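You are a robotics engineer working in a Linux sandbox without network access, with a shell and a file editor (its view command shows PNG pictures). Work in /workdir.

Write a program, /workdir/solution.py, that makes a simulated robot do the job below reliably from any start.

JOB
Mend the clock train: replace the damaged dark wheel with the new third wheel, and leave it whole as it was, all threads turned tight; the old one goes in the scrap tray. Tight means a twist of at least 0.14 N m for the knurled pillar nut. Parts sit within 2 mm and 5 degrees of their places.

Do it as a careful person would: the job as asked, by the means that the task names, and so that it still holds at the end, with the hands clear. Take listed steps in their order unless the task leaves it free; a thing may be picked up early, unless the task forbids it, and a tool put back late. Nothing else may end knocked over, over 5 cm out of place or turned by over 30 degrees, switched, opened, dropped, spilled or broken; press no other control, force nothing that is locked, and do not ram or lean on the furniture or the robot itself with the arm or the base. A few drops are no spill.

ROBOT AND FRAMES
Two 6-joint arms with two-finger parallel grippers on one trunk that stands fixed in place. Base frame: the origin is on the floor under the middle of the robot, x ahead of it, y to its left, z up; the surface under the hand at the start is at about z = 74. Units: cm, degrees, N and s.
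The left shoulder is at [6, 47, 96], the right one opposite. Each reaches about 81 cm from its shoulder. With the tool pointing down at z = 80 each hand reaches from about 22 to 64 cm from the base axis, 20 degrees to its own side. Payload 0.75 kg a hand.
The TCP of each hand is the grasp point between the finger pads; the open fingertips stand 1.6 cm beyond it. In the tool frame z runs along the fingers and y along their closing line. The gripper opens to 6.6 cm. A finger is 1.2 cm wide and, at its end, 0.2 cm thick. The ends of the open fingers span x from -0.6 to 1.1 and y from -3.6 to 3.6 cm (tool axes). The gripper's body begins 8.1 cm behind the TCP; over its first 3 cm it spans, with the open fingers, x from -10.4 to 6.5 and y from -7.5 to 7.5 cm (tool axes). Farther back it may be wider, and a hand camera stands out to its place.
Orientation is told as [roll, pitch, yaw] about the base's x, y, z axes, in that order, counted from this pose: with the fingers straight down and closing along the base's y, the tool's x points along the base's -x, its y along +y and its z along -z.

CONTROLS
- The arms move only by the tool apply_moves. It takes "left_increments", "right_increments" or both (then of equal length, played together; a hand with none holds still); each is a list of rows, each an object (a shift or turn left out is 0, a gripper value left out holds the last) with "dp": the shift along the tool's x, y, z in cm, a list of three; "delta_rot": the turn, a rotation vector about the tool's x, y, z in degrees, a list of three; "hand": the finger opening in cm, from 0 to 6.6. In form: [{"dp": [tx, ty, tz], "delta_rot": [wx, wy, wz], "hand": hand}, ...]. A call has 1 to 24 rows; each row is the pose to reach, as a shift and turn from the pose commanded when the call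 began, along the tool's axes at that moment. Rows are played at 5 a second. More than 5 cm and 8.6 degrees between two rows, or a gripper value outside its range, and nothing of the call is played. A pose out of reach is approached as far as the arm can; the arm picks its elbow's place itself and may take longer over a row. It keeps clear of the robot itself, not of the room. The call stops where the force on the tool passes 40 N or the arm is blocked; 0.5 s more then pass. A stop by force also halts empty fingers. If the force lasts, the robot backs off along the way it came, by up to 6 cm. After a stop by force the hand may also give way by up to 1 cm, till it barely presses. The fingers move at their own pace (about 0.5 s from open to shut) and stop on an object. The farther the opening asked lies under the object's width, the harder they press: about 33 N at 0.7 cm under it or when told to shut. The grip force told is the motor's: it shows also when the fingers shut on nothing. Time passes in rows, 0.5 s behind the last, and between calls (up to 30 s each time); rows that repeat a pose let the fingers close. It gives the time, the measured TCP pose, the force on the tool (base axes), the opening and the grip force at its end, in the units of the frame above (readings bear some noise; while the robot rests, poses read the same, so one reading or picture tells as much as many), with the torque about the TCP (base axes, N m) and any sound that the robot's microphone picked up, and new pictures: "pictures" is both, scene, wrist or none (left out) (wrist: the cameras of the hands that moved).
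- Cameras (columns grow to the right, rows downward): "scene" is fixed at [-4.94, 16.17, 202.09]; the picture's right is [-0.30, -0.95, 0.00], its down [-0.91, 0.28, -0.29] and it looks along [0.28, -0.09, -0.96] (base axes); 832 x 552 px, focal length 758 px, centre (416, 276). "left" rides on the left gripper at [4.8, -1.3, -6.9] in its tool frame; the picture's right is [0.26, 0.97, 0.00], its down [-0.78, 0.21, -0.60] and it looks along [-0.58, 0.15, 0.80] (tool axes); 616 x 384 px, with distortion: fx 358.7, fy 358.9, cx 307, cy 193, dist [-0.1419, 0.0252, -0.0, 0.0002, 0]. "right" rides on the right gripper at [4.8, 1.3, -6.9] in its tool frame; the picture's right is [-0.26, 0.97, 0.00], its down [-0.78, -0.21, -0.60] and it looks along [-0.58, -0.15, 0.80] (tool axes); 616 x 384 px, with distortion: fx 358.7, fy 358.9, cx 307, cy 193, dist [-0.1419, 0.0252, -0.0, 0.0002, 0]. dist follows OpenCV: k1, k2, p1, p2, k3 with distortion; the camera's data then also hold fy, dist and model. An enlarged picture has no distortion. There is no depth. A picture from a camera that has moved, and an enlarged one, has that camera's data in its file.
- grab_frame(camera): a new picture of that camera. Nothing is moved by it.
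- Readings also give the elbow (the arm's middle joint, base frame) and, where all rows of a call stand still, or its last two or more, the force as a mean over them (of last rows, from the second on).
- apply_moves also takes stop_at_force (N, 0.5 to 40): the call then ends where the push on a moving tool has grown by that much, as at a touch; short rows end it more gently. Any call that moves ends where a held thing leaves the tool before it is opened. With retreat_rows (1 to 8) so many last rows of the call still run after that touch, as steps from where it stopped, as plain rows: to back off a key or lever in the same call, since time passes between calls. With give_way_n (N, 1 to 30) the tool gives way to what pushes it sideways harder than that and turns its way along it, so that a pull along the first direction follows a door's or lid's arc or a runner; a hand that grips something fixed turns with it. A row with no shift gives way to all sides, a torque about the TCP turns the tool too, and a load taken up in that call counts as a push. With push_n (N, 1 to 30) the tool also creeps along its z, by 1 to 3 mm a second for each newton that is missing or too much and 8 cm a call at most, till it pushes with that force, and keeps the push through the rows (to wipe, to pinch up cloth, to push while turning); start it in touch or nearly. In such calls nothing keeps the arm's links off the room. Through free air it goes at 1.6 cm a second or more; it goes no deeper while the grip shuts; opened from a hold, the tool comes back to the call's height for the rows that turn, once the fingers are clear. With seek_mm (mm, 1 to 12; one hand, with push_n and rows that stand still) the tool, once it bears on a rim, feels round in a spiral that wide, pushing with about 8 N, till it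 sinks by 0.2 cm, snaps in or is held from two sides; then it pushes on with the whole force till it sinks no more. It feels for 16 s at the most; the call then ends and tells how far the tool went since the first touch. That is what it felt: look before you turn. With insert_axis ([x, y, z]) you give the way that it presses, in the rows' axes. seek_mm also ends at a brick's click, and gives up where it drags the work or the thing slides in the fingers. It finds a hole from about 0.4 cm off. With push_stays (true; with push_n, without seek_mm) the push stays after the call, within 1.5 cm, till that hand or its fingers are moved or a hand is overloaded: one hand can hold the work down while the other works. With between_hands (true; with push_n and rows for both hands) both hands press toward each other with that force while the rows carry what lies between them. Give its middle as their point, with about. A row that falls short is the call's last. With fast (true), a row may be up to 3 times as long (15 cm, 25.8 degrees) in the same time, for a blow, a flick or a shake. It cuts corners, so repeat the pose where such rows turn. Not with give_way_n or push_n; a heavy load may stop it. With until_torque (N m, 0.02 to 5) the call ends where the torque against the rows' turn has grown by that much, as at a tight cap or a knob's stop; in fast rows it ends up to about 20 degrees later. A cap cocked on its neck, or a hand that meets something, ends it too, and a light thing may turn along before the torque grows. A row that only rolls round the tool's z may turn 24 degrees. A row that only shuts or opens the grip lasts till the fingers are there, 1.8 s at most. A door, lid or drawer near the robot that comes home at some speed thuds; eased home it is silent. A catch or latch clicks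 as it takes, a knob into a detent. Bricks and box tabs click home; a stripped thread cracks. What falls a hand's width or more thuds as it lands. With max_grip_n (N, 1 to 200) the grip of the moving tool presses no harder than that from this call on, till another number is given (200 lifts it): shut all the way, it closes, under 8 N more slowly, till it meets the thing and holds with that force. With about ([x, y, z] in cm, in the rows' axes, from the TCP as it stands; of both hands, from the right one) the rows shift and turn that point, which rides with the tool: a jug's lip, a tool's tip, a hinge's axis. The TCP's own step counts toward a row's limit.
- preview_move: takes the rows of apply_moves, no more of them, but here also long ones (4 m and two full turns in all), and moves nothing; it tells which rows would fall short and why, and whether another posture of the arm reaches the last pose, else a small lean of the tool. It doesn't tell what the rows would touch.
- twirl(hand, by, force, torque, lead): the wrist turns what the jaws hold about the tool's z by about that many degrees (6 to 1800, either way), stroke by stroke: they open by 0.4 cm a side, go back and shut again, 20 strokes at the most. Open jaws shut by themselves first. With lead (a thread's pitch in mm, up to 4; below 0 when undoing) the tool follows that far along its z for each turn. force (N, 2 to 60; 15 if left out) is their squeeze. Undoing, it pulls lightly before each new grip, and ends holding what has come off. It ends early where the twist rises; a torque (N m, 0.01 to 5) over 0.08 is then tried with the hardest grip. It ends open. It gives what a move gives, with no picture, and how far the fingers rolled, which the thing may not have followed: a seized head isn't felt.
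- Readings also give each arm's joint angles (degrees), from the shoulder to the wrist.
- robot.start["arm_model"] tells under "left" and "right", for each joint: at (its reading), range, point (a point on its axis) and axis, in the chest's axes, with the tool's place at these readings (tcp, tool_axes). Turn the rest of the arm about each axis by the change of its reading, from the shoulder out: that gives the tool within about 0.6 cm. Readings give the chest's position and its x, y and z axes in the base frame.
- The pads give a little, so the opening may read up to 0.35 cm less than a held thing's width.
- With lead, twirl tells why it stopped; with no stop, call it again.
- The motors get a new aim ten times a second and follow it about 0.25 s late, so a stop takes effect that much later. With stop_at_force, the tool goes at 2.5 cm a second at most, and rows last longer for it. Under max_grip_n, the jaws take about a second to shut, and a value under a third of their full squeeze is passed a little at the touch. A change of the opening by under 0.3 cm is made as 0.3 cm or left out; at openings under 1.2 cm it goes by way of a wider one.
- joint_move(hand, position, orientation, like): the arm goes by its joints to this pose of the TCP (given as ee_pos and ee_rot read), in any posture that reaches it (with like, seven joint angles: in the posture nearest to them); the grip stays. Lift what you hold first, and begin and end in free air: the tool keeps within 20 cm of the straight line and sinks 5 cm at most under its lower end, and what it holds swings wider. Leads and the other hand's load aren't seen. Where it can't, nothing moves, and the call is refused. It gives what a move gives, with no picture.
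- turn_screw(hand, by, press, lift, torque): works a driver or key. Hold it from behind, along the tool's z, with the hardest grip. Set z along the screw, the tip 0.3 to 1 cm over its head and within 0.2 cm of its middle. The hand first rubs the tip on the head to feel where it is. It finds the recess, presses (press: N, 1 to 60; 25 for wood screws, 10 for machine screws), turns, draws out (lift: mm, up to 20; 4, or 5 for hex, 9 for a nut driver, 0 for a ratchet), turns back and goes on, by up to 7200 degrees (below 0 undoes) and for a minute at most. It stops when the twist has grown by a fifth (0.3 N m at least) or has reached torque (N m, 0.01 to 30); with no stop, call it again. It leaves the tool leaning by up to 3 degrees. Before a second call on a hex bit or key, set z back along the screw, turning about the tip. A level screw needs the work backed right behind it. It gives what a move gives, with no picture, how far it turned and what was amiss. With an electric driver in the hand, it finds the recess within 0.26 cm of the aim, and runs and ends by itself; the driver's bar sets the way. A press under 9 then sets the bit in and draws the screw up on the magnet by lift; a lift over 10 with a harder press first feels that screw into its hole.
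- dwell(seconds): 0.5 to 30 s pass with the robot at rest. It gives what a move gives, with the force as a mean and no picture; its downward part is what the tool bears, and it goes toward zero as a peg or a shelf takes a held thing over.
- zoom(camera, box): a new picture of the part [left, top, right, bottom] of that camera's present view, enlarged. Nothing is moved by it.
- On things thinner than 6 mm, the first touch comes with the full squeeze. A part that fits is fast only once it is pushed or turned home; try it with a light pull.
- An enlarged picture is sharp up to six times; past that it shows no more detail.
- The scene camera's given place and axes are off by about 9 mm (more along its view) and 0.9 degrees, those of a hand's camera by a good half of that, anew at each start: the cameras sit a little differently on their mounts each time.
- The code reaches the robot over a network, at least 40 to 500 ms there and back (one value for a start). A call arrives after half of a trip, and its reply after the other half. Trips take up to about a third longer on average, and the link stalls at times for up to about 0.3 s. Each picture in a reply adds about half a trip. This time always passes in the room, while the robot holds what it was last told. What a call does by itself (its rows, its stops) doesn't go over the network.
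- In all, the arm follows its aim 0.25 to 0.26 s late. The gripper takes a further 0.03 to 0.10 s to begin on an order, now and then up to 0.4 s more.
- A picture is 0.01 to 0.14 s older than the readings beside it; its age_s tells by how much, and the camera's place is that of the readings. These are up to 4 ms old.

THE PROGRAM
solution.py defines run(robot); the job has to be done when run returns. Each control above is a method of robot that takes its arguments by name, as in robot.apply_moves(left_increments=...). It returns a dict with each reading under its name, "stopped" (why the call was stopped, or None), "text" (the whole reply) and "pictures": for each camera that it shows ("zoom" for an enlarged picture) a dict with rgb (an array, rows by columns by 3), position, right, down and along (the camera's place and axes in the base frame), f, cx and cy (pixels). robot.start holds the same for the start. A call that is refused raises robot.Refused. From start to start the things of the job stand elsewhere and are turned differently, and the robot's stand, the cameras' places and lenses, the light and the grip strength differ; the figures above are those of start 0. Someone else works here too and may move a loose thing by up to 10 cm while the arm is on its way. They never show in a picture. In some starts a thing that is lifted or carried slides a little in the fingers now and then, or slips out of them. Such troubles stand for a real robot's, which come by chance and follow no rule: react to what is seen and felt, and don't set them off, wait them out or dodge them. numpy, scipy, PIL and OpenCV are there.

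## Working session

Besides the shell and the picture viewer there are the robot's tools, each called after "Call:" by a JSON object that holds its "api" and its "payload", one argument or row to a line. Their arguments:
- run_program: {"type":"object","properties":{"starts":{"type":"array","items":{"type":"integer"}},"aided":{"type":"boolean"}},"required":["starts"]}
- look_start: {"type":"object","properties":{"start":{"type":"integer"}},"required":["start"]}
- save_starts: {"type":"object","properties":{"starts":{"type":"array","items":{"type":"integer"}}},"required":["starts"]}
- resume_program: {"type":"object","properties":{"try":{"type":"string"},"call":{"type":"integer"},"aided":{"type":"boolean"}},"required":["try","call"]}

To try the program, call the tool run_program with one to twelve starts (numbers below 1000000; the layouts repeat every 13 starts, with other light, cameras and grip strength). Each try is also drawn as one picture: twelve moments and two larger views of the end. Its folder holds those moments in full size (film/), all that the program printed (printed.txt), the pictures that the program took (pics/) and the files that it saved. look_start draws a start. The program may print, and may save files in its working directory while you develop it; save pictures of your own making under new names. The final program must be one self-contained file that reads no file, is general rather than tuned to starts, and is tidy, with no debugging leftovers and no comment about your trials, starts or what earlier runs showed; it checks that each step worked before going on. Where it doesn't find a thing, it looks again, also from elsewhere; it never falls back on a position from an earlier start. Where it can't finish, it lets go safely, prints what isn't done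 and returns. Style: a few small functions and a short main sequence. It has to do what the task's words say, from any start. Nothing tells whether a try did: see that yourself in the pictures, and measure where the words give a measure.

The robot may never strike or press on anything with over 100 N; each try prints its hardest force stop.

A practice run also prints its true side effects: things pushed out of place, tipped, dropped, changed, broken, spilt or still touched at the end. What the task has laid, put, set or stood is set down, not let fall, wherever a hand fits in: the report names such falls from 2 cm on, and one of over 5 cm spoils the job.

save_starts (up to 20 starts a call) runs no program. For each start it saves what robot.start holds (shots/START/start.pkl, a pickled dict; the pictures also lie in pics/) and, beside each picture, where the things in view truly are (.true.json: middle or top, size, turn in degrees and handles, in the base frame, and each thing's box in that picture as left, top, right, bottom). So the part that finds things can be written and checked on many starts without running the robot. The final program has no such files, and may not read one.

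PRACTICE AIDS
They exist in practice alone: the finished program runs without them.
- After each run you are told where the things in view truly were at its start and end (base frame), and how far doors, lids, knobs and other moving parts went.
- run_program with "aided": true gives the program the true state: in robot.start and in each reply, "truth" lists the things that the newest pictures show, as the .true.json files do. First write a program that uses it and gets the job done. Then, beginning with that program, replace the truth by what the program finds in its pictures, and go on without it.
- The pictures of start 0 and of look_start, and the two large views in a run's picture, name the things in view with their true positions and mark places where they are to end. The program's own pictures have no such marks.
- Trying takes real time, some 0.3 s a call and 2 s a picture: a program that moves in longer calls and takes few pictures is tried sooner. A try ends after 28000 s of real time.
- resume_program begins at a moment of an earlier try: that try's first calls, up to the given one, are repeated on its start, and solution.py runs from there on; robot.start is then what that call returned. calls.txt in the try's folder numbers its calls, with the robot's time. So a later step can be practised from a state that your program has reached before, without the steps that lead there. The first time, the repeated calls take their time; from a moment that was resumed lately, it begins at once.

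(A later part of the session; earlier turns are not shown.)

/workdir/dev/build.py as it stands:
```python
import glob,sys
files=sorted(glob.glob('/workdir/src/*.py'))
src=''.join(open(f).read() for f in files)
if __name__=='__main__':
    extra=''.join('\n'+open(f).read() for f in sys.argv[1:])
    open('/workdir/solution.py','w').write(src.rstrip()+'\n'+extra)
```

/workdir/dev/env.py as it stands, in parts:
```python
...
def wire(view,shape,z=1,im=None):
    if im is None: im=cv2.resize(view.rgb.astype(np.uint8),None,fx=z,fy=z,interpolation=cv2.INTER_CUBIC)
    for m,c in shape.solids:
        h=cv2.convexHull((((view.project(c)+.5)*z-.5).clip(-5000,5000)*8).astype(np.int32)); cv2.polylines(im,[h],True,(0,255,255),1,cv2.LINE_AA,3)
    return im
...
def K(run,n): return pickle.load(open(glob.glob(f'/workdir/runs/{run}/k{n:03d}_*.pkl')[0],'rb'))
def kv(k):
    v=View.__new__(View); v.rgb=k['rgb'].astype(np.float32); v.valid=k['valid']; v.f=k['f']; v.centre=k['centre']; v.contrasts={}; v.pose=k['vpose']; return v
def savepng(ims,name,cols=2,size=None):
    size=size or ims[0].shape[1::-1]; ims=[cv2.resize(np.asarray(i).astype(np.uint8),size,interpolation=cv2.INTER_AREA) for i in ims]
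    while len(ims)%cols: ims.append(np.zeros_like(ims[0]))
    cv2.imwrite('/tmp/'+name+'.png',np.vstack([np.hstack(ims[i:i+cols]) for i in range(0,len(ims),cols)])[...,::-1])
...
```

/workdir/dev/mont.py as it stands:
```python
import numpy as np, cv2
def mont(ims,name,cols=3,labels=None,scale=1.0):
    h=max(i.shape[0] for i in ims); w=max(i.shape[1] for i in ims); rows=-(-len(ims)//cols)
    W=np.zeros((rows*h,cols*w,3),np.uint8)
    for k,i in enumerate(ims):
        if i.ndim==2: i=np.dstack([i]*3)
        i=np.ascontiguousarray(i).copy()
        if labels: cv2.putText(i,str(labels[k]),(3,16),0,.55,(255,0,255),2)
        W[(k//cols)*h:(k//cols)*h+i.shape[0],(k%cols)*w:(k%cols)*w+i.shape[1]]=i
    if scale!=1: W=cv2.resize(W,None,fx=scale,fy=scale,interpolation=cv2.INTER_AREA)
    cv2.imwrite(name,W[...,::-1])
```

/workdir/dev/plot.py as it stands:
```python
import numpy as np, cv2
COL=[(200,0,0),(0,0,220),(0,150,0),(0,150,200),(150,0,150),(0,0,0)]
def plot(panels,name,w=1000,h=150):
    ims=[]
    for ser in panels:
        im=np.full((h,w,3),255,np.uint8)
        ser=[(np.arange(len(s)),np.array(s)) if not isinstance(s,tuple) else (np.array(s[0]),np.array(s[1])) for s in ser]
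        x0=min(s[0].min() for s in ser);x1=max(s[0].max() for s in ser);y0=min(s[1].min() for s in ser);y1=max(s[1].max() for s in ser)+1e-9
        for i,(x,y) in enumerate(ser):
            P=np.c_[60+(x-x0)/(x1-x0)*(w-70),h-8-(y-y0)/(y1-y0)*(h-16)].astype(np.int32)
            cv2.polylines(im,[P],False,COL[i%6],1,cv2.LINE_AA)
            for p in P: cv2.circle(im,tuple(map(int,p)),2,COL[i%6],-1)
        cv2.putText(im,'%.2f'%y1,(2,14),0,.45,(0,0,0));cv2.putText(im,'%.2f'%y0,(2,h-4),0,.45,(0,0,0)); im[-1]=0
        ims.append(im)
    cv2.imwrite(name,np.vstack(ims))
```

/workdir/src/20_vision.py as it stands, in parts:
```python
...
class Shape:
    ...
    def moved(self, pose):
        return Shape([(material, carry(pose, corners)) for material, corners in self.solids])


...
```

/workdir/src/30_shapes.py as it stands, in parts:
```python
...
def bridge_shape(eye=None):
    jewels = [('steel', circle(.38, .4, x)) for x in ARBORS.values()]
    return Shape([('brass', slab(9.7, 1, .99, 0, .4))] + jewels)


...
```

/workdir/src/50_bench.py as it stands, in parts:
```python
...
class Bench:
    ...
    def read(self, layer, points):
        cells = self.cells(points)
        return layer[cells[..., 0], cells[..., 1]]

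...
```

```bash
cd /workdir && cat src/20_vision.py dev/t_common.py dev/env.py dev/sum.py
```

```text
# ---------------------------------------------------------------- pictures and outline fitting

class View:
    """A picture without distortion, its camera's pose, and a mask of the pixels that count."""

    def __init__(self, picture):
        self.rgb = picture['rgb'].astype(np.float32)
        self.valid = np.ones(self.rgb.shape[:2], np.uint8)
        self.f = float(picture['f'])
        self.centre = np.array([picture['cx'], picture['cy']]) - .5
        axes = np.c_[picture['right'], picture['down'], picture['along']]
        self.pose = frame(Rotation.from_matrix(axes).as_matrix(), picture['position'])
        self.contrasts = {}
        if 'dist' in picture:
            self.straighten(picture)

    def straighten(self, picture):
        lens = np.array([[self.f, 0, self.centre[0]], [0, picture['fy'], self.centre[1]], [0, 0, 1]])
        margin = np.array([40, 24])
        self.centre = self.centre + margin
        plain = np.array([[self.f, 0, self.centre[0]], [0, self.f, self.centre[1]], [0, 0, 1]])
        size = tuple(int(n) for n in self.rgb.shape[1::-1] + 2 * margin)
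        maps = cv2.initUndistortRectifyMap(lens, np.array(picture['dist'], float), None, plain, size, cv2.CV_32FC1)
        self.rgb = cv2.remap(self.rgb, *maps, cv2.INTER_CUBIC, borderMode=cv2.BORDER_REPLICATE).clip(0, 255)
        self.valid = cv2.remap(self.valid, *maps, cv2.INTER_NEAREST)

    def pixels(self, points):
        """Where points given in the camera's frame appear."""
        return points[..., :2] / np.maximum(points[..., 2:], .5) * self.f + self.centre

    def ray(self, pixel):
        return self.pose[:3, :3] @ np.r_[(np.asarray(pixel) - self.centre) / self.f, 1]

    def project(self, points):
        """Where points of the room appear."""
        return self.pixels(carry(inverse(self.pose), points))

    def without(self, *shapes):
        """The same view, less what shapes in the room cover."""
        view = copy.copy(self)
        view.valid, view.contrasts = self.valid.copy(), {}
        for _, corners in (solid for shape in shapes for solid in shape.solids):
            if carry(inverse(self.pose), corners)[:, 2].max() > 1:
                paint(view.valid, self.project(corners), 2, 0)
        return view

    def share(self, points, material):
        """How much the visible ones of some points in the room look like a material, on average."""
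        pixels = self.project(points)
        seen = sample(self.valid, pixels)
        return np.sum(likeness(sample(self.rgb, pixels), material) * seen) / max(seen.sum(), 1)

    def colour(self, points):
        """The usual colour at some points in the room, as a material."""
        return ' '.join(f'{value:.0f}' for value in np.median(sample(self.rgb, self.project(points)), 0))

    def contrast(self, material, step):
        """For eight directions, how far the material ends at each pixel of the picture thinned by step."""
        if (material, step) not in self.contrasts:
            like = cv2.blur(likeness(self.rgb, material).astype(np.float32), (step, step))[::step, ::step]
            both = np.dstack([like, self.valid[::step, ::step]])
            sides = np.array([cv2.warpAffine(both, np.c_[np.eye(2), 1.3 * heading(45 * k)[:2]], like.shape[::-1])
                              for k in range(8)])
            inner, outer = sides, np.roll(sides, 4, 0)
            self.contrasts[material, step] = (inner[..., 0] - outer[..., 0]) * inner[..., 1] * outer[..., 1]
        return self.contrasts[material, step]


def sample(image, pixels):
    """The image's values at an array of pixel places; 0 outside it."""
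    flat = pixels.reshape(-1, 2).astype(np.float32)
    grid = np.resize(flat, (len(flat) // 1000 + 1, 1000, 2))
    values = cv2.remap(image, grid, None, cv2.INTER_LINEAR)
    return values.reshape(-1, *image.shape[2:])[:len(flat)].reshape(pixels.shape[:-1] + image.shape[2:])


def likeness(rgb, material):
    """How much each colour looks like the material, from 0 to 1. A material may also be a colour's three numbers."""
    if material.startswith('no '):
        return 1 - likeness(rgb, material[3:])
    if material[0].isdigit():
        return ramp(np.linalg.norm(np.log((rgb + 20) / (np.array(material.split(), float) + 20)), axis=-1), .5, .12)
    red, green, blue = np.moveaxis(np.log(rgb + 4), -1, 0)
    warm, yellow, light = red - green - .03, green - blue - .04, rgb.max(-1)
    tint = np.hypot(warm, yellow)
    if material == 'mat':
        return ramp(warm, -.06, -.16)
    if material == 'wood':
        return ramp(warm, -.1, .05)
    if material == 'red':
        return ramp(warm, .45, .65) * ramp(yellow, .45, .3)
    if material == 'brass':
        glare = ramp(light, 195, 225) * ramp(warm, .17, .1) * ramp(yellow, .13, .22)
        return np.maximum(ramp(yellow, .36, .55) * ramp(light, 35, 60), glare)
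    if material == 'dark':
        return ramp(warm, -.02, .08) * ramp(warm, .65, .45) * ramp(light, 150, 110)
    if material == 'paper':
        return ramp(tint, .3, .16) * ramp(light, 120, 150)
    if material == 'steel':
        return ramp(tint, .3, .16) * ramp(warm, -.17, -.09) * ramp(light, 55, 95)
    return ramp(tint, .22, .12) * ramp(light, 125, 85)


class Shape:
    """Convex solids, each a material and its corners. A solid hides those before it in the list.

    One with the material None only hides.
    """

    def __init__(self, solids):
        self.solids = solids
        self.points = np.vstack([corners for _, corners in solids])
        self.ends = np.cumsum([0] + [len(corners) for _, corners in solids])

    def __add__(self, other):
        return Shape(self.solids + other.solids)

    def moved(self, pose):
        return Shape([(material, carry(pose, corners)) for material, corners in self.solids])


def paint(mask, pixels, margin, value):
    hull = cv2.convexHull(pixels.clip(-5000, 5000).round().astype(np.int32))
    cv2.fillConvexPoly(mask, hull, value)
    if margin:
        cv2.polylines(mask, [hull], True, value, 2 * margin)


class Outline:
    """Probes along the visible outline of a shape whose corners appear at the given pixels."""

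    def __init__(self, valid, shape, pixels, spacing=4):
        free = valid.copy()
        rows, self.materials = [np.zeros((0, 4))], [material for material, _ in shape.solids]
        for index in reversed(range(len(shape.solids))):
            own = pixels[shape.ends[index]:shape.ends[index + 1]]
            if self.materials[index]:
                rows.append(self.probes(own, shape.ends[index], index, free, spacing))
            paint(free, own, int(spacing > 3) * 2, 0)
        rows = np.vstack(rows)
        self.first, self.second, self.solid = rows[:, :3].astype(int).T
        self.share = rows[:, 3:]
        along = pixels[self.second] - pixels[self.first]
        self.along = along / np.linalg.norm(along, axis=1, keepdims=True)
        self.normal = self.along[:, ::-1] * [1, -1]

    @staticmethod
    def probes(own, offset, index, free, spacing):
        first = cv2.convexHull(own.astype(np.float32), returnPoints=False)[:, 0]
        second = np.roll(first, -1)
        run = np.r_[0, np.cumsum(np.linalg.norm(own[second] - own[first], axis=1))]
        steps = np.linspace(0, run[-1], int(np.clip(run[-1] / spacing, 16, 1500)), endpoint=False)
        side = np.searchsorted(run, steps, 'right').clip(1, len(first)) - 1
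        share = (steps - run[side]) / np.maximum(np.diff(run)[side], 1e-9)
        at = own[first[side]] + share[:, None] * (own[second[side]] - own[first[side]])
        rows = np.c_[first[side] + offset, second[side] + offset, np.full(len(side), index), share]
        return rows[sample(free, at) > 0]

    def at(self, pixels):
        return pixels[self.first] * (1 - self.share) + pixels[self.second] * self.share

    def likeness(self, colours):
        """For colours in rows, one row a probe: their likeness to that probe's material."""
        result = np.zeros(colours.shape[:-1])
        for index in np.unique(self.solid):
            result[self.solid == index] = likeness(colours[self.solid == index], self.materials[index])
        return result


def find_edges(view, outline, pixels, reach):
    """For each probe, the best edge within reach along its normal, and how sure it is.

    Colours are averaged along the edge in favour of the material, so that a row of teeth reads as its tips.
    """
    at = outline.at(pixels)
    steps = np.arange(-reach - 3, reach + 4)
    line = at[:, None] + steps[:, None] * outline.normal[:, None]
    strip = sample(view.rgb, line[:, :, None] + np.arange(-4.5, 5, 1.5)[:, None] * outline.along[:, None, None])
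    weights = (outline.likeness(strip) ** 2 + .03) * [.2, .3, .6, 1, .6, .3, .2]
    colours = np.sum(strip * weights[..., None], 2) / weights.sum(2)[..., None]
    like = outline.likeness(colours)
    slope = np.linalg.norm(colours[:, 2:] - colours[:, :-2], axis=2) / (colours[:, 1:-1].max(2) + 60)
    inner, outer = np.maximum(like[:, :-6], like[:, 1:-5]), np.minimum(like[:, 6:], like[:, 5:-1])
    peak = (slope[:, 2:-2] >= slope[:, 1:-3]) & (slope[:, 2:-2] >= slope[:, 3:-1])
    score = np.minimum(slope[:, 2:-2], .4) * peak * (inner - outer).clip(0) * sample(view.valid, line[:, 6:])
    best = np.argmax(score * (1 - .5 * (steps[3:-3] / reach) ** 2), 1)
    row = np.arange(len(at))
    before, here, after = (slope[row, best + k] for k in (1, 2, 3))
    fine = ((before - after) / np.minimum(2 * (before + after - 2 * here), -1e-6)).clip(-.5, .5)
    return at + (best - reach + fine)[:, None] * outline.normal, ramp(score[row, best], .01, .08)


class Fit:
    """Fits parameters to outlines. Each term is (view, shape, its corners in the camera's frame by parameters).

    spread is how far each parameter may lie from 0. After the fit, support is the share of the outline
    that lies on edges, count their number and doubt the parameters' covariance.
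    """

    def __init__(self, terms, spread, start=None, reaches=(10, 6, 3, 3)):
        self.terms, self.spread = terms, np.asarray(spread, float)
        self.x = np.zeros(len(spread)) if start is None else np.array(start, float)
        for reach in reaches:
            self.matches = [self.match(term, reach) for term in terms]
            self.solve(max(.7, reach / 5))
        sure = np.concatenate([sure for _, _, sure in self.matches])
        self.count = float(np.sum(sure * (np.abs(self.misses(self.x)) < 1.5)))
        self.support = self.count / max(len(sure), 1)
        self.merit = self.count * self.support

    def match(self, term, reach):
        view, shape, corners = term
        pixels = view.pixels(corners(self.x))
        outline = Outline(cv2.erode(view.valid, np.ones((5, 5), np.uint8), borderValue=0), shape, pixels)
        return (outline, *find_edges(view, outline, pixels, reach))

    def misses(self, x):
        return np.concatenate([np.sum((outline.at(view.pixels(corners(x))) - edges) * outline.normal, 1)
                               for (view, _, corners), (outline, edges, _) in zip(self.terms, self.matches)])

    def solve(self, tolerance):
        sure = np.concatenate([sure for _, _, sure in self.matches])
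        prior, misses = np.diag(self.spread ** -2), self.misses(self.x)
        slopes = np.array([(self.misses(self.x + step) - misses) / 1e-4 for step in np.eye(len(self.x)) * 1e-4]).T
        for _ in range(6):
            weighted = slopes.T * (.15 * sure / (1 + (misses / tolerance) ** 2) / tolerance ** 2)
            self.doubt = np.linalg.inv(weighted @ slopes + prior)
            self.x = self.x - self.doubt @ (weighted @ misses + prior @ self.x)
            misses = self.misses(self.x)


def best_slide(view, shape, pixels, reach, step):
    """The slide across the picture that lays a shape's outline best on its materials' borders, and its score."""
    outline = Outline(np.ones_like(view.valid), shape, pixels, spacing=2 * step)
    span = int(reach / step)
    score = np.zeros((2 * span + 1, 2 * span + 1), np.float32)
    ways = np.round(bearing(outline.normal.T) / 45).astype(int) % 8
    for (x, y), way, solid in zip((outline.at(pixels) / step).round().astype(int) - span, ways, outline.solid):
        patch = view.contrast(outline.materials[solid], step)[way, max(y, 0):y + 2 * span + 1, max(x, 0):x + 2 * span + 1]
        score[max(-y, 0):, max(-x, 0):][:len(patch), :patch.shape[1]] += patch
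    score = cv2.GaussianBlur(score, (3, 3), .7) / (len(ways) + 10)
    return (np.array(np.unravel_index(score.argmax(), score.shape)[::-1]) - span) * step, score.max()


def slide_along_table(view, shape_from, pose, reach):
    """Slides a thing by up to reach cm to where the view shows it best: its score, and its pose there.

    shape_from gives the thing's shape as seen from a point in its own frame.
    """
    shape = shape_from(carry(inverse(pose), view.pose[:3, 3])).moved(pose)
    middle = shape.points.mean(0)
    scale = view.f / max(carry(inverse(view.pose), middle)[2], 5)
    slide, score = best_slide(view, shape, view.project(shape.points), reach * scale, int(.17 * scale + .5) or 1)
    ray = view.ray(view.project(middle) + slide)
    return score, shifted(pose, view.pose[:3, 3] + ray * (middle[2] - view.pose[2, 3]) / ray[2] - middle)


def refine(view, shape_from, pose, pivot, spread, reaches=(8, 5, 3, 3)):
    """Fits a thing's pose, which may change by spread along and about the axes of the pose pivot."""
    shape = shape_from(carry(inverse(pose), view.pose[:3, 3]))
    before, after = inverse(view.pose) @ pivot, inverse(pivot) @ pose
    points = carry(after, shape.points)
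    fit = Fit([(view, shape, lambda x: carry(before @ nudged(np.eye(4), x), points))], spread, reaches=reaches)
    fit.pose = pivot @ nudged(np.eye(4), fit.x) @ after
    return fit


def candidates(view, shape_from, guesses, reach):
    """The guessed poses, each slid to its best place, the likeliest first."""
    slid = [slide_along_table(view, shape_from, pose, reach) for pose in guesses]
    return [pose for _, pose in sorted(slid, key=lambda each: -each[0])]


def locate(view, shape_from, guesses, reach, spread):
    """The best fit of a thing that lies within reach of one of the guessed poses."""
    middle = shape_from(UP * 50).points.mean(0)
    fits = [refine(view, shape_from, pose, frame(position=carry(pose, middle)), spread, (12, 8, 5, 3, 3))
            for pose in candidates(view, shape_from, guesses, reach)[:4]]
    return max(fits, key=lambda fit: fit.merit)
import pickle, time
np.set_printoptions(precision=2, suppress=True, linewidth=200)
class Count:
    def __init__(s, robot, n=0): s.__dict__.update(r=robot, n=n, start=robot.start, Refused=robot.Refused, last=robot.start, truth={})
    def __getattr__(s, k):
        f = getattr(s.r, k)
        def g(**kw):
            s.n += 1; r = f(**kw)
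            if 'time' in r: s.last = r
            if 'pictures' in r and r['pictures']: s.truth = r.get('truth', [])
            x = [l for l in r['text'].split('\n') if not l.startswith(('left', 'right', 'chest', 'time'))]
            if 'first touch: ' in r['text']: s.went = eval(r['text'].split('first touch: ')[1].split(']')[0] + ']')
            if x and k not in ('grab_frame', 'zoom'): print('   >>', ' | '.join(x).replace('; the commanded pose is now the measured one', '')[:200])
            return r
        return g
class Pk(pickle.Pickler):
    def persistent_id(s, o):
        if isinstance(o, Count): return 'robot'
        if isinstance(o, (Fit, View)): return 'none'
        if isinstance(o, type) and o.__name__ in globals() and globals()[o.__name__] is o and o.__module__ == Hand.__module__: return 'cls:' + o.__name__
def checkpoint(robot, name, obj):
    with open(name + '.ck', 'wb') as f: Pk(f).dump((robot.n, obj))
    print('CHECKPOINT', name, 'call', robot.n, 't', robot.last['time'])
def restore(robot, path):
    class U(pickle.Unpickler):
        def persistent_load(s, i): return robot if i == 'robot' else None if i == 'none' else globals()[i[4:]]
    robot.n, obj = U(open('/workdir/runs/' + path + '.ck', 'rb')).load(); return obj
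KEEP = [0]
def keep(tag, view, **k):
    KEEP[0] += 1
    pickle.dump(dict(tag=tag, rgb=view.rgb.astype(np.uint8), valid=view.valid, f=view.f, centre=view.centre, vpose=view.pose, **k), open('k%03d_%s.pkl' % (KEEP[0], tag), 'wb'))
    return KEEP[0]
def tr(robot, *names): return [(*t['centre'], t['yaw'], t['tilt']) for t in robot.truth if any(n in t['name'] for n in names) and 'centre' in t]
def trp(h, part):
    T = tr(h.robot, *short(part)); c = part.middle(h.pose @ h.hold); W = h.robot.W if 'W' in h.robot.__dict__ else None
    if not T or W is None: return ''
    t = min(T, key=lambda t: np.linalg.norm(carry(W, t[:3]) - c)); return 'err(tool) %s tilt %s' % (h.pose[:3, :3].T @ (carry(W, t[:3]) - c), t[4])
def short(p): return {'new': ['third'], 'damaged': ['damaged'], 'escape': ['escape'], 'train': ['bridge']}.get(p.name.split()[0], ['nut'])
def wrapm(owner, name):
    def deco(w):
        f = getattr(owner, name) if not isinstance(owner, dict) else owner[name]
        def g(*a, **k): return w(f, *a, **k)
        if isinstance(owner, dict): owner[name] = g
        else: setattr(owner, name, g)
    return deco
FITS = []
@wrapm(Fit, '__init__')
def _(f, s, *a, **k): f(s, *a, **k); FITS.append(s); del FITS[:-8]
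@wrapm(Hand, 'sight')
def _(f, h, view, shape):
    FITS.clear(); before = h.pose; ok = f(h, view, shape); fit = max(FITS, key=lambda e: e.merit)
    n = keep('look', view, side=h.side, pose=h.pose, mount=h.mount, gap=h.gap, hold=h.hold, part=h.part and h.part.name, solids=shape.solids, truth=h.robot.truth)
    print('  sight k%d' % n, h.side[0], 't', h.robot.last['time'], ok, difference(h.pose, before), 'sup %.2f n %d' % (fit.support, fit.count), 'sd', np.sqrt(np.diag(fit.doubt))[:3]); return ok
@wrapm(Hand, 'find_mount')
def _(f, h, views):
    FITS.clear(); before = h.mount; ok = f(h, views); print('  mount', h.side, ok, difference(h.mount, before), 'sup %.2f' % max(e.support for e in FITS)); return ok
@wrapm(Hand, 'gauge')
def _(f, h, view, *a):
    FITS.clear(); before = h.hold; ok = f(h, view, *a); fit = max(FITS, key=lambda e: e.merit) if FITS else None; P = h.pose @ h.hold
    print('  gauge', ok, difference(h.hold, before), 'at', h.hold[:3, 3], 'sup %.2f n %d' % (fit.support, fit.count) if fit else '', 'tilt %.1f' % angle(P[:3, 2], UP), trp(h, h.part)); return ok
@wrapm(Workshop, 'spot')
def _(f, w, view, thing, place, *a):
    FITS.clear(); t = time.process_time(); pose = f(w, view, thing, place, *a); fit = max(FITS, key=lambda e: e.merit)
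    n = keep('spot', view, name=thing.name, place=place, fitpose=fit.pose, others=[s.solids for s in w.others(thing)], truth=w.robot.truth)
    print('  spot k%d' % n, thing.name, pose is not None, thing.middle(fit.pose), 'az %.0f tilt %.0f' % (bearing(fit.pose[:3, 2 if 'wheel' in thing.name else 0]), angle(fit.pose[:3, 2], UP)), 'sup %.2f n %d cpu %.1f' % (fit.support, fit.count, time.process_time() - t)); return pose
def state(h, tag, G=None, P=FINGERTIP):
    print(tag, 't', h.robot.last['time'], carry(h.pose, P) - (0 if G is None else carry(G, P)), 'gap', h.gap, h.squeeze, 'F', h.force, 'T', h.torque)
@wrapm(globals(), 'peck')
def _(f, w, h, seat):
    r = f(w, h, seat); v = h.picture(); n = keep('peck', v, side=h.side, pose=h.pose, mount=h.mount, gap=h.gap, hold=h.hold, part=h.part.name, seat=seat, truth=h.robot.truth)
    print(' PECK k%d' % n, 'aim', carry(inverse(h.part.seat), seat[:3, 3]), 'is', carry(inverse(h.part.seat), (h.pose @ h.hold)[:3, 3]), 'rise %.2f' % r, trp(h, h.part)); return r
@wrapm(Hand, 'settle')
def _(f, h, goal, point=FINGERTIP, *a, **k):
    t = h.robot.last['time']; r = f(h, goal, point, *a, **k); print('  settle', r, carry(h.pose, point) - carry(goal, point), difference(h.pose, goal)[3:], 'dt %.1f' % (h.robot.last['time'] - t)); return r
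@wrapm(Wrench, 'stroke')
def _(f, s, *a, **k):
    h = s.hand; b = s.height() - s.rise; off = carry(inverse(s.pose(s.spin, s.rise)) @ h.pose, FINGERTIP) - FINGERTIP
    try: return f(s, *a, **k)
    finally: print('   stroke t', h.robot.last['time'], 'turns %.2f rise %.2f before %.2f after %.2f' % (s.turns, s.rise, b, s.height() - s.rise), off[:2], 'F', h.force, 'Tz', h.torque[2], h.gap, h.squeeze, getattr(h, 'felt', ''))
@wrapm(Wrench, 'comes_off')
def _(f, s):
    b = s.height(); log = []; line = s.hand.line
    def spy(*a, **k): line(*a, **k); log.append('%.2f/%.0fN' % (s.height() - b, s.hand.force[2]))
    s.hand.line = spy
    try: r = f(s)
    finally: del s.hand.line
    print('   pull', r, log); return r
@wrapm(Wrench, 'tighten')
def _(f, s):
    near = lambda: (s.hand.picture(), min(tr(s.hand.robot, 'nut') or [(0, 0)], key=lambda t: np.linalg.norm(t[:2] - s.nut.seat[:2, 3])))[1]
    b = near(); r = f(s); print('   tighten', r, s.full_twist, 'T', s.hand.torque, 'axial %.2f' % (s.hand.torque @ -s.hand.pose[:3, 2]), b, near()); return r
@wrapm(globals(), 'persist')
def _(f, w, step, part):
    print('==', step.__name__, part.name, 't', w.robot.last['time'], time.strftime('%H:%M')); f(w, step, part); checkpoint(w.robot, '%s%d' % (step.__name__, w.parts.index(part)), w)
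@wrapm(globals(), 'fetch')
def _(f, w, part):
    h = w.busy if w.busy and w.busy.part is part else f(w, part); checkpoint(w.robot, 'held%d' % w.parts.index(part), w); return h
main = run
def go_on(robot, path, steps):
    w = restore(robot, path)
    for step, i in steps: persist(w, step, w.parts[i])
    w.park()
FITS_ALL = [(fit, i) for i in (5, 3, 2, 1, 0)]
@wrapm(Hand, 'feel')
def _(f, h, point, place):
    b = h.pose; m = (place - carry(b, point)) @ b[:3, 1]; f(h, point, place); h.felt = '%.2f>%.2f' % (m, (place - carry(h.pose, point)) @ b[:3, 1])
@wrapm(Hand, 'play')
def _(f, h, aims, *a, **k):
    if 'seek_mm' not in k: return f(h, aims, *a, **k)
    out = unit((h.part.seat[:3, 3] - h.chain.shoulder) * [1, 1, 0]); B = np.array([out, np.cross(UP, out), UP])
    where = lambda: B @ (h.pose @ h.hold - h.part.seat)[:3, 3]
    print(' SEEK from', where(), 'F', h.force, 'lag', (h.aim - h.joints)[:3]); t = h.robot.last['time']; h.robot.went = None
    r = f(h, aims, *a, **k); h.robot.grab_frame(camera=h.side)
    print('   touch', where() - B @ h.robot.went if h.robot.went else None, 'end', where(), 'dt %.1f' % (h.robot.last['time'] - t), 'stopped', not r, 'F', h.force, trp(h, h.part)); return r
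@wrapm(Hand, 'stay')
def _(f, h):
    p, t = h.pose, h.robot.last['time']; f(h); print('   stay', difference(h.pose, p)[:3], 'dt %.1f' % (h.robot.last['time'] - t), 'F', h.force)

def logged(test):
    def run(robot):
        import traceback, sys
        with open('log.txt', 'w', buffering=1) as f, contextlib.redirect_stdout(f):
            try: test(Count(robot))
            except Exception: traceback.print_exc(file=f); print('CRASH')
        print(*[l[:150] for l in open('log.txt') if l.startswith(('CRASH', 'Stopped', 'Trying', 'LOST'))])
    return run
@wrapm(globals(), 'list_parts')
def _(f, w):
    b = [t for t in w.robot.start.get('truth', []) if t['name'] == 'train bridge']
    if b: w.robot.W = w.movement.pose @ inverse(spun(b[0]['yaw'], (*b[0]['centre'][:2], 74)))
    return f(w)
import sys,pickle,json,glob,time
sys.path.insert(0,'/workdir/dev')
import build
exec(compile(build.src,'sol','exec'))
from mont import mont
from plot import plot
np.set_printoptions(precision=2,suppress=True,linewidth=200)
def draw(fit,k=0,z=1,crop=0):
    view,shape,corners=fit.terms[k]; o,e,s=fit.matches[k]
    im=cv2.resize(view.rgb.astype(np.uint8),None,fx=z,fy=z,interpolation=cv2.INTER_CUBIC); at=o.at(view.pixels(corners(fit.x)))
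    m=np.abs(np.sum((at-e)*o.normal,1))
    for p,ss,mm in zip(at,s,m):
        cv2.circle(im,tuple(np.round(((p+.5)*z-.5)*8).astype(int).tolist()),10,(0,255,0) if ss>.5 and mm<1.5 else (255,0,0) if ss>.5 else (0,80,255),-1,cv2.LINE_AA,3)
    if crop and len(at): im=cv2.getRectSubPix(im,(crop,crop),tuple(((at.min(0)+at.max(0))/2*z).tolist()))
    return im
def wire(view,shape,z=1,im=None):
    if im is None: im=cv2.resize(view.rgb.astype(np.uint8),None,fx=z,fy=z,interpolation=cv2.INTER_CUBIC)
    for m,c in shape.solids:
        h=cv2.convexHull((((view.project(c)+.5)*z-.5).clip(-5000,5000)*8).astype(np.int32)); cv2.polylines(im,[h],True,(0,255,255),1,cv2.LINE_AA,3)
    return im
def rpose(r,h): return frame(Rotation.from_euler('xyz',r[h+'_ee_rot'],degrees=True).as_matrix()@TOOL_DOWN,r[h+'_ee_pos'])
def kview(k,fingers=True):
    v=View.__new__(View); v.rgb=k['rgb'].astype(np.float32); v.valid=k['valid']; v.f=k['f']; v.centre=k['centre']; v.contrasts={}
    v.pose=k['pose']@k['mount'] if 'mount' in k else k['vpose']
    return v.without(fingers_shape(k['gap']).moved(k['pose'])) if fingers and 'mount' in k else v
def shot(s):
    st=pickle.load(open(f'/workdir/shots/{s}/start.pkl','rb')); T=json.load(open(f'/workdir/shots/{s}/pics/000_scene.true.json'))['things']
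    b=[t for t in T if t['name']=='train bridge'][0]; return st,T,spun(b['yaw'],b['centre'][:2]+[74])
def K(run,n): return pickle.load(open(glob.glob(f'/workdir/runs/{run}/k{n:03d}_*.pkl')[0],'rb'))
def kv(k):
    v=View.__new__(View); v.rgb=k['rgb'].astype(np.float32); v.valid=k['valid']; v.f=k['f']; v.centre=k['centre']; v.contrasts={}; v.pose=k['vpose']; return v
def savepng(ims,name,cols=2,size=None):
    size=size or ims[0].shape[1::-1]; ims=[cv2.resize(np.asarray(i).astype(np.uint8),size,interpolation=cv2.INTER_AREA) for i in ims]
    while len(ims)%cols: ims.append(np.zeros_like(ims[0]))
    cv2.imwrite('/tmp/'+name+'.png',np.vstack([np.hstack(ims[i:i+cols]) for i in range(0,len(ims),cols)])[...,::-1])
def loadck(path):
    class U(pickle.Unpickler):
        def persistent_load(s, i): return None if i in('robot','none') else globals()[i[4:]]
    return U(open('/workdir/runs/' + path + '.ck', 'rb')).load()[1]
"""Short summary of a batch: python3 dev/sum.py RUN"""
import sys,glob,re
for d in sorted(glob.glob(f'/workdir/runs/{int(sys.argv[1]):03d}_start*')):
    out=[]; L=open(d+'/log.txt').read().split('\n')
    for l in L:
        if l.startswith('== '): w=l.split(); out.append(f'\n  [{w[1][:4]} {w[2]} {float(w[-2]):.0f} {w[-1]}]' if w[2]=='first' and 'take' in w[1] or w[2]=='new' else f'[{w[1][:4]} {w[2]} {float(w[-2]):.0f}]')
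        elif 'PECK' in l: out.append('p'+re.search(r'rise (\S+)',l)[1])
        elif l.startswith('   touch'): out.append('seek'+re.sub(r'\s+',' ',l.split('end ')[1].split(' stopped')[0]))
        elif 'gauge False' in l: out.append('g!')
        elif 'sight' in l and 'False' in l: out.append('s!')
        elif 'spot' in l and 'False' in l: out.append('o!')
        elif 'tighten' in l: out.append('T' if 'True' in l else 'T!')
        elif l.startswith('   pull'): out.append('off' if 'True' in l else 'held')
        elif 'heard' in l: out.append('<'+l.split('heard: ')[1].split('|')[0].strip()+'>')
        elif l.startswith(('Trying','Stopped','CRASH')): out.append('**'+l[:110]+'**')
    print(d.split('/')[-1],*out)
```

```bash
cd /workdir && python3 dev/sum.py 23; grep -n "train bridge" runs/023_start8/log.txt | head; sed -n '/== take_out train/,$p' runs/023_start8/log.txt | cut -c1-220; echo; sed -n '/== take_out train/,$p' runs/023_start5/log.txt | cut -c1-220 | head -40
```

```text
023_start0 
  [take first 25 11:53] off [take second 118] off [take train 216] [take escape 246] s! [scra damaged 269] o! o! o! o! o! o! o! o! o! o! o! o! o! o! o! o! o! o! o! o! **Stopped: the damaged wheel is nowhere to be seen. Not done: scrap the damaged wheel, fit the new wheel, fit th**
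023_start11 
  [take first 30 11:53] off [take second 136] off [take train 245] **Stopped: there is no place to lay the train bridge. Not done: take out the train bridge, take out the escape w**
023_start12 
  [take first 26 11:53] off g! [take second 121] off [take train 221] **Stopped: there is no place to lay the train bridge. Not done: take out the train bridge, take out the escape w**
023_start2 
  [take first 25 11:53] s! held off s! [take second 182] off [take train 268] **Trying again: the train bridge slipped out of the fingers.** o! o! o! o! o! o! o! o! o! o! o! o! o! o! o! o! o! o! o! [take escape 348] [scra damaged 371] o! o! o! o! o! o! o! o! o! o! o! o! o! o! o! o! o! o! o! o! **Stopped: the damaged wheel is nowhere to be seen. Not done: scrap the damaged wheel, fit the new wheel, fit th**
023_start5 
  [take first 28 11:54] off [take second 130] off [take train 226] **Trying again: the train bridge slipped out of the fingers.** o! o! o! o! o! o! o! o! o! **Stopped: the train bridge cannot be taken from where it is. Not done: take out the train bridge, take out the **
023_start8 
  [take first 28 11:54] held off [take second 171] off [take train 266] **Stopped: there is no place to lay the train bridge. Not done: take out the train bridge, take out the escape w**
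79:== take_out train bridge t 265.5 12:03
84:Stopped: there is no place to lay the train bridge. Not done: take out the train bridge, take out the escape wheel, scrap the damaged wheel, fit the new wheel, fit the escape wheel, fit the train bridge, fit the second pillar nut, fit the first pillar nut.
== take_out train bridge t 265.5 12:03
  sight k13 r t 268.2 True [ 0.05  0.01 -0.07 -0.08 -0.31 -0.07] sup 0.74 n 324 sd [0.02 0.02 0.03]
  settle True [-0.09 -0.07 -0.09] [-0.18  0.02 -0.06] dt 2.0
  sight k14 r t 278.0 True [ 0.    0.01  0.02  0.06 -0.02  0.  ] sup 0.99 n 155 sd [0.08 0.08 0.03]
  gauge True [ 0.07  0.   -0.08  0.04  5.94  0.13] at [0.24 0.   1.53] sup 0.47 n 77 tilt 6.5 err(tool) [-0.07 -0.06 -0.05] tilt 6
Stopped: there is no place to lay the train bridge. Not done: take out the train bridge, take out the escape wheel, scrap the damaged wheel, fit the new wheel, fit the escape wheel, fit the train bridge, fit the second p

== take_out train bridge t 225.9 12:02
  sight k12 r t 229.4 True [ 0.15 -0.05  0.01 -0.13 -0.08 -0.08] sup 0.74 n 341 sd [0.02 0.02 0.02]
  settle True [-0.02 -0.12  0.  ] [-0.29  0.27 -0.23] dt 0.0
  sight k13 r t 237.1 True [ 0.01 -0.    0.01 -0.07  0.04  0.03] sup 1.00 n 184 sd [0.06 0.1  0.03]
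  gauge True [ -0.08  -0.01   0.04   0.14 -11.24  -0.47] at [ 0.04 -0.01  1.66] sup 0.47 n 81 tilt 10.6 err(tool) [ 0.01 -0.03 -0.09] tilt 13
   >> stopped in row 3 (right hand): the held thing left the tool
   stay [ 0.    0.01 -0.  ] dt 1.1 F [ 1.6  2.  -0.6]
Trying again: the train bridge slipped out of the fingers.
  spot k14 train bridge False [61.65  0.65 74.32] az -108 tilt 0 sup 0.36 n 96 cpu 0.3
  spot k15 train bridge False [63.03  4.85 74.28] az 72 tilt 0 sup 0.31 n 83 cpu 0.3
  spot k16 train bridge False [ 60.4  -17.58  74.12] az 81 tilt 0 sup 0.29 n 81 cpu 0.3
  spot k17 train bridge False [59.41 -6.32 74.34] az -108 tilt 0 sup 0.22 n 60 cpu 0.3
  spot k18 train bridge False [ 56.44 -22.91  74.28] az -99 tilt 0 sup 0.28 n 78 cpu 0.3
  spot k19 train bridge False [60.93 -1.55 74.36] az 72 tilt 0 sup 0.33 n 89 cpu 0.3
  spot k20 train bridge False [60.8  -1.85 74.4 ] az 72 tilt 0 sup 0.34 n 92 cpu 0.3
  spot k21 train bridge False [ 32.84 -38.73  74.22] az 179 tilt 0 sup 0.08 n 13 cpu 0.3
  spot k22 train bridge False [ 38.15 -39.24  74.18] az -91 tilt 0 sup 0.11 n 14 cpu 0.3
  spot k23 train bridge True [ 45.37 -15.9   74.34] az 85 tilt 0 sup 0.60 n 36 cpu 0.2
Stopped: the train bridge cannot be taken from where it is. Not done: take out the train bridge, take out the escape wheel, scrap the damaged wheel, fit the new wheel, fit the escape wheel, fit the train bridge, fit the 
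```

```bash
cd /workdir && for s in 11 12 0 2; do echo "#### $s"; sed -n '/== take_out train/,$p' runs/023_start$s/log.txt | grep -v "spot.*False" | cut -c1-200 | head -32; done; ls runs/023_start5 | head -60 | tr '\n' ' '; tail -30 runs/023_start5/calls.txt | cut -c1-200
```

```text
#### 11
== take_out train bridge t 245.3 12:02
  sight k12 l t 255.2 True [ 0.02  0.06 -0.03 -0.21 -0.09 -0.04] sup 0.64 n 262 sd [0.02 0.02 0.03]
  settle False [-0.13  0.01 -0.18] [ 0.02  0.12 -0.01] dt 3.3
  sight k13 l t 266.9 True [-0.02 -0.02  0.01 -0.03  0.03  0.02] sup 0.77 n 96 sd [0.06 0.09 0.03]
  gauge True [ 0.12 -0.01 -0.11 -0.31  5.92 -0.64] at [ 0.32 -0.01  1.4 ] sup 0.63 n 113 tilt 6.6 err(tool) [-0.    0.05  0.01] tilt 6
Stopped: there is no place to lay the train bridge. Not done: take out the train bridge, take out the escape wheel, scrap the damaged wheel, fit the new wheel, fit the escape wheel, fit the train brid
#### 12
== take_out train bridge t 221.4 12:01
  sight k12 l t 230.3 True [ 0.12  0.09 -0.06 -0.03 -0.09 -0.28] sup 0.74 n 318 sd [0.02 0.02 0.03]
  settle True [ 0.1  -0.04  0.02] [ 0.18 -0.38  0.1 ] dt 1.9
  sight k13 l t 239.1 True [ 0.   -0.02  0.03  0.    0.01  0.04] sup 1.00 n 158 sd [0.06 0.1  0.03]
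  gauge True [ 0.24 -0.01 -0.39 -0.36  4.28 -0.14] at [ 0.56 -0.01  1.24] sup 0.50 n 70 tilt 4.7 err(tool) [-0.2  -0.02  0.4 ] tilt 0
Stopped: there is no place to lay the train bridge. Not done: take out the train bridge, take out the escape wheel, scrap the damaged wheel, fit the new wheel, fit the escape wheel, fit the train brid
#### 0
== take_out train bridge t 216.1 12:01
  sight k12 l t 225.2 True [ 0.08  0.07 -0.09 -0.21 -0.15 -0.17] sup 0.72 n 300 sd [0.02 0.03 0.03]
  settle False [-0.   -0.01 -0.1 ] [ 0.19 -0.23 -0.21] dt 2.3
  sight k13 l t 234.2 True [-0.01 -0.02  0.    0.02  0.03  0.01] sup 0.99 n 141 sd [0.06 0.1  0.03]
  gauge True [ 0.02 -0.   -0.04 -0.14  0.98 -0.46] at [ 0.27 -0.    1.51] sup 0.57 n 100 tilt 1.4 err(tool) [-0.01  0.01 -0.04] tilt 1
  sight k14 l t 236.9 True [-0.05 -0.12  0.13  0.53  0.17  0.17] sup 0.98 n 167 sd [0.06 0.06 0.06]
  gauge True [-0.01  0.    0.01  0.05 -0.06 -0.05] at [ 0.26 -0.    1.52] sup 1.00 n 175 tilt 0.3 err(tool) [0.08 0.06 0.19] tilt 1
CHECKPOINT take_out2 call 111 t 245.5
== take_out escape wheel t 245.5 12:03
  sight k15 l t 248.5 True [ 0.    0.05 -0.09 -0.13 -0.04 -0.07] sup 0.83 n 20 sd [0.09 0.12 0.13]
  settle True [-0.08 -0.   -0.03] [ 0.38  0.02 -0.13] dt 0.0
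  sight k16 l t 255.8 True [-0.   -0.01  0.01 -0.03 -0.03  0.  ] sup 0.83 n 25 sd [0.07 0.11 0.13]
  gauge True [ 0.19 -0.06 -0.22  0.74  4.76 -0.52] at [ 2.84 -0.06  5.94] sup 0.59 n 79 tilt 4.7 err(tool) [ 0.08 -0.01  0.12] tilt 0
  sight k17 l t 259.8 False [ 0.01 -0.    0.   -0.05 -0.01  0.  ] sup 0.00 n 0 sd [0.17 0.17 0.17]
  gauge True [ 0.06  0.01  0.01 -0.12  0.78  0.08] at [ 2.89 -0.05  5.95] sup 0.61 n 83 tilt 70.7 err(tool) [-0.01  0.13  0.08] tilt 66
CHECKPOINT take_out3 call 127 t 268.7
== scrap damaged wheel t 268.7 12:04
  sight k18 r t 277.3 True [ 0.11 -0.04 -0.1  -0.42 -0.32 -0.08] sup 0.95 n 150 sd [0.07 0.12 0.08]
  settle False [-0.11  0.13  0.08] [0.34 0.43 0.26] dt 2.3
  sight k19 r t 287.0 True [-0.03  0.02 -0.01 -0.02 -0.01  0.06] sup 0.94 n 114 sd [0.09 0.12 0.09]
  gauge True [ 0.07 -0.   -0.12  0.01  1.09 -0.11] at [ 2.36 -0.    5.54] sup 0.57 n 94 tilt 1.3 err(tool) [-0.02  0.    0.05] tilt 0
  sight k20 r t 292.6 True [-0.06  0.02  0.13  0.21  0.11  0.25] sup 0.67 n 93 sd [0.11 0.11 0.12]
  gauge True [-0.04 -0.    0.07 -0.11 -0.54  0.16] at [ 2.32 -0.01  5.61] sup 0.63 n 104 tilt 58.9 err(tool) [0.06 0.08 0.11] tilt 58
  spot k21 scrap tray True [ 35.27 -17.6   73.02] az 90 tilt 0 sup 0.82 n 194 cpu 0.2
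  spot k22 first pillar nut True [30.   10.84 74.78] az 0 tilt 0 sup 0.88 n 42 cpu 0.1
  spot k23 second pillar nut True [29.96 -5.51 74.78] az -1 tilt 0 sup 0.81 n 39 cpu 0.1
  spot k24 train bridge True [27.1   6.49 73.93] az -75 tilt 0 sup 1.00 n 265 cpu 0.3
  spot k25 escape wheel True [22.58 19.9  75.22] az -60 tilt 73 sup 0.74 n 84 cpu 0.3
  spot k26 new wheel True [29.88 16.18 76.36] az 137 tilt 62 sup 0.82 n 127 cpu 0.3
  sight k27 r t 302.5 True [ 0.01 -0.01  0.06  0.03 -0.02 -0.04] sup 0.66 n 89 sd [0.1  0.1  0.11]
  gauge True [-0.03  0.02 -0.01 -0.17 -0.45  0.16] at [2.29 0.01 5.6 ] sup 0.63 n 103 tilt 58.7 err(tool) [0.06 0.13 0.15] tilt 58
  spot k28 scrap tray True [ 35.27 -17.61  73.02] az 90 tilt 0 sup 0.81 n 193 cpu 0.2
#### 2
== take_out train bridge t 268.0 12:04
  sight k13 r t 270.4 True [-0.03  0.11 -0.01  0.03 -0.42 -0.02] sup 0.74 n 285 sd [0.02 0.02 0.03]
  settle False [0.15 0.04 0.17] [ 0.29 -0.25 -0.33] dt 2.4
   >> stopped in row 4 (right hand): the held thing left the tool
   stay [ 0.02 -0.04  0.02] dt 0.8 F [2.1 0.7 0.2]
Trying again: the train bridge slipped out of the fingers.
  sight k33 r t 330.8 True [ 0.03 -0.02  0.01  0.1   0.05 -0.02] sup 0.73 n 275 sd [0.02 0.02 0.03]
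  settle True [-0.07 -0.05  0.02] [-0.    0.27 -0.22] dt 1.6
  sight k34 r t 339.2 True [ 0.01 -0.01  0.02  0.    0.   -0.02] sup 0.89 n 138 sd [0.1  0.1  0.04]
  gauge True [ 0.11 -0.   -0.12  0.08  0.57 -0.2 ] at [ 0.3  -0.    1.69] sup 0.54 n 89 tilt 1.0 err(tool) [-0.1   0.04  0.05] tilt 1
  sight k35 r t 342.0 True [-0.03  0.03  0.13  0.1   0.23  0.08] sup 0.98 n 128 sd [0.13 0.13 0.07]
  gauge True [-0.04 -0.01  0.07  0.04 -0.38 -0.09] at [ 0.27 -0.02  1.77] sup 0.98 n 161 tilt 0.2 err(tool) [ 0.08 -0.06  0.17] tilt 0
CHECKPOINT take_out2 call 184 t 347.8
== take_out escape wheel t 347.8 12:07
  sight k36 r t 350.9 True [ 0.06 -0.1  -0.21 -0.06 -0.12 -0.29] sup 0.98 n 175 sd [0.03 0.03 0.04]
  settle True [ 0.03 -0.09  0.02] [-0.23  0.04 -0.33] dt 1.8
  sight k37 r t 360.1 True [ 0.01  0.01  0.02 -0.03 -0.03  0.04] sup 0.96 n 114 sd [0.1  0.11 0.09]
  gauge True [ 0.14 -0.02 -0.13  0.    3.96  0.16] at [ 3.36 -0.02  5.85] sup 0.53 n 73 tilt 2.7 err(tool) [ 0.03  0.07 -0.06] tilt 1
  sight k38 r t 364.4 True [-0.04 -0.03  0.1   0.02 -0.02  0.02] sup 0.76 n 162 sd [0.07 0.08 0.11]
  gauge True [-0.1  -0.02  0.12  0.04 -0.96  0.13] at [ 3.26 -0.03  5.97] sup 0.85 n 84 tilt 69.0 err(tool) [0.16 0.02 0.08] tilt 67
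CHECKPOINT take_out3 call 201 t 371.3
== scrap damaged wheel t 371.3 12:07
  sight k39 r t 375.3 True [ 0.02  0.03 -0.11  0.02  0.17  0.04] sup 0.99 n 201 sd [0.07 0.09 0.04]
  settle True [-0.06 -0.07 -0.06] [-0.13  0.03 -0.02] dt 0.8
  sight k40 r t 383.6 True [ 0.   -0.01  0.03 -0.08 -0.06  0.08] sup 0.98 n 127 sd [0.11 0.11 0.08]
  gauge True [ 0.07 -0.01 -0.15 -0.04  0.56  0.15] at [ 2.24 -0.01  5.43] sup 0.64 n 88 tilt 0.6 err(tool) [0.06 0.11 0.13] tilt 1
  sight k41 r t 389.1 True [ 0.02 -0.02  0.07 -0.08 -0.18  0.02] sup 0.78 n 164 sd [0.08 0.08 0.1 ]
  gauge True [-0.02  0.03  0.   -0.28 -0.29  0.09] at [2.22 0.02 5.43] sup 0.67 n 93 tilt 59.1 err(tool) [ 0.01 -0.02  0.26] tilt 59
  spot k42 scrap tray True [ 35.56 -24.12  73.66] az 44 tilt 1 sup 0.81 n 205 cpu 0.2
  spot k43 first pillar nut True [52.46  0.54 74.84] az -1 tilt 0 sup 0.65 n 31 cpu 0.1
  spot k44 second pillar nut True [ 40.55 -11.35  74.83] az -1 tilt 0 sup 0.69 n 34 cpu 0.1
  spot k45 train bridge True [42.18 -5.58 73.84] az -136 tilt 0 sup 1.00 n 271 cpu 0.4
calls.txt film film.png k001_spot.pkl k002_spot.pkl k003_look.pkl k004_look.pkl k005_spot.pkl k006_look.pkl k007_look.pkl k008_look.pkl k009_look.pkl k010_look.pkl k011_look.pkl k012_look.pkl k013_look.pkl k014_spot.pkl k015_spot.pkl k016_spot.pkl k017_spot.pkl k018_spot.pkl k019_spot.pkl k020_spot.pkl k021_spot.pkl k022_spot.pkl k023_spot.pkl log.txt pics printed.txt solution.py take_out0.ck take_out1.ck 86 225.9 s apply_moves
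87 229.4 s apply_moves
88 229.6 s grab_frame
89 230.9 s apply_moves
90 232.5 s apply_moves
91 233.8 s apply_moves
92 235.6 s apply_moves
93 237.1 s apply_moves
94 237.3 s grab_frame
95 239.5 s apply_moves
96 240.6 s joint_move
97 241.9 s apply_moves
98 243.1 s apply_moves
99 247.1 s apply_moves
100 247.3 s grab_frame
101 249.1 s zoom
102 249.7 s zoom
103 250.4 s zoom
104 251.1 s zoom
105 251.7 s zoom
106 252.4 s zoom
107 253.1 s zoom
108 257.1 s apply_moves
109 257.4 s grab_frame
110 261.7 s apply_moves
111 265.9 s apply_moves
112 266.2 s grab_frame
113 268.0 s apply_moves
114 269.2 s apply_moves
115 273.4 s apply_moves
```

```bash
cd /workdir && cat > /tmp/a.py <<'E'
exec(open('/workdir/dev/env.py').read())
ims=[]
for run,n in (('023_start12',13),('023_start5',13),('023_start8',14),('023_start0',13)):
    k=K(run,n); v=kv(k); ims.append(wire(v,bridge_shape().moved(k['pose']@k['hold'])))
savepng(ims,'a')
E
python3 /tmp/a.py
```

```text
(no output)
```

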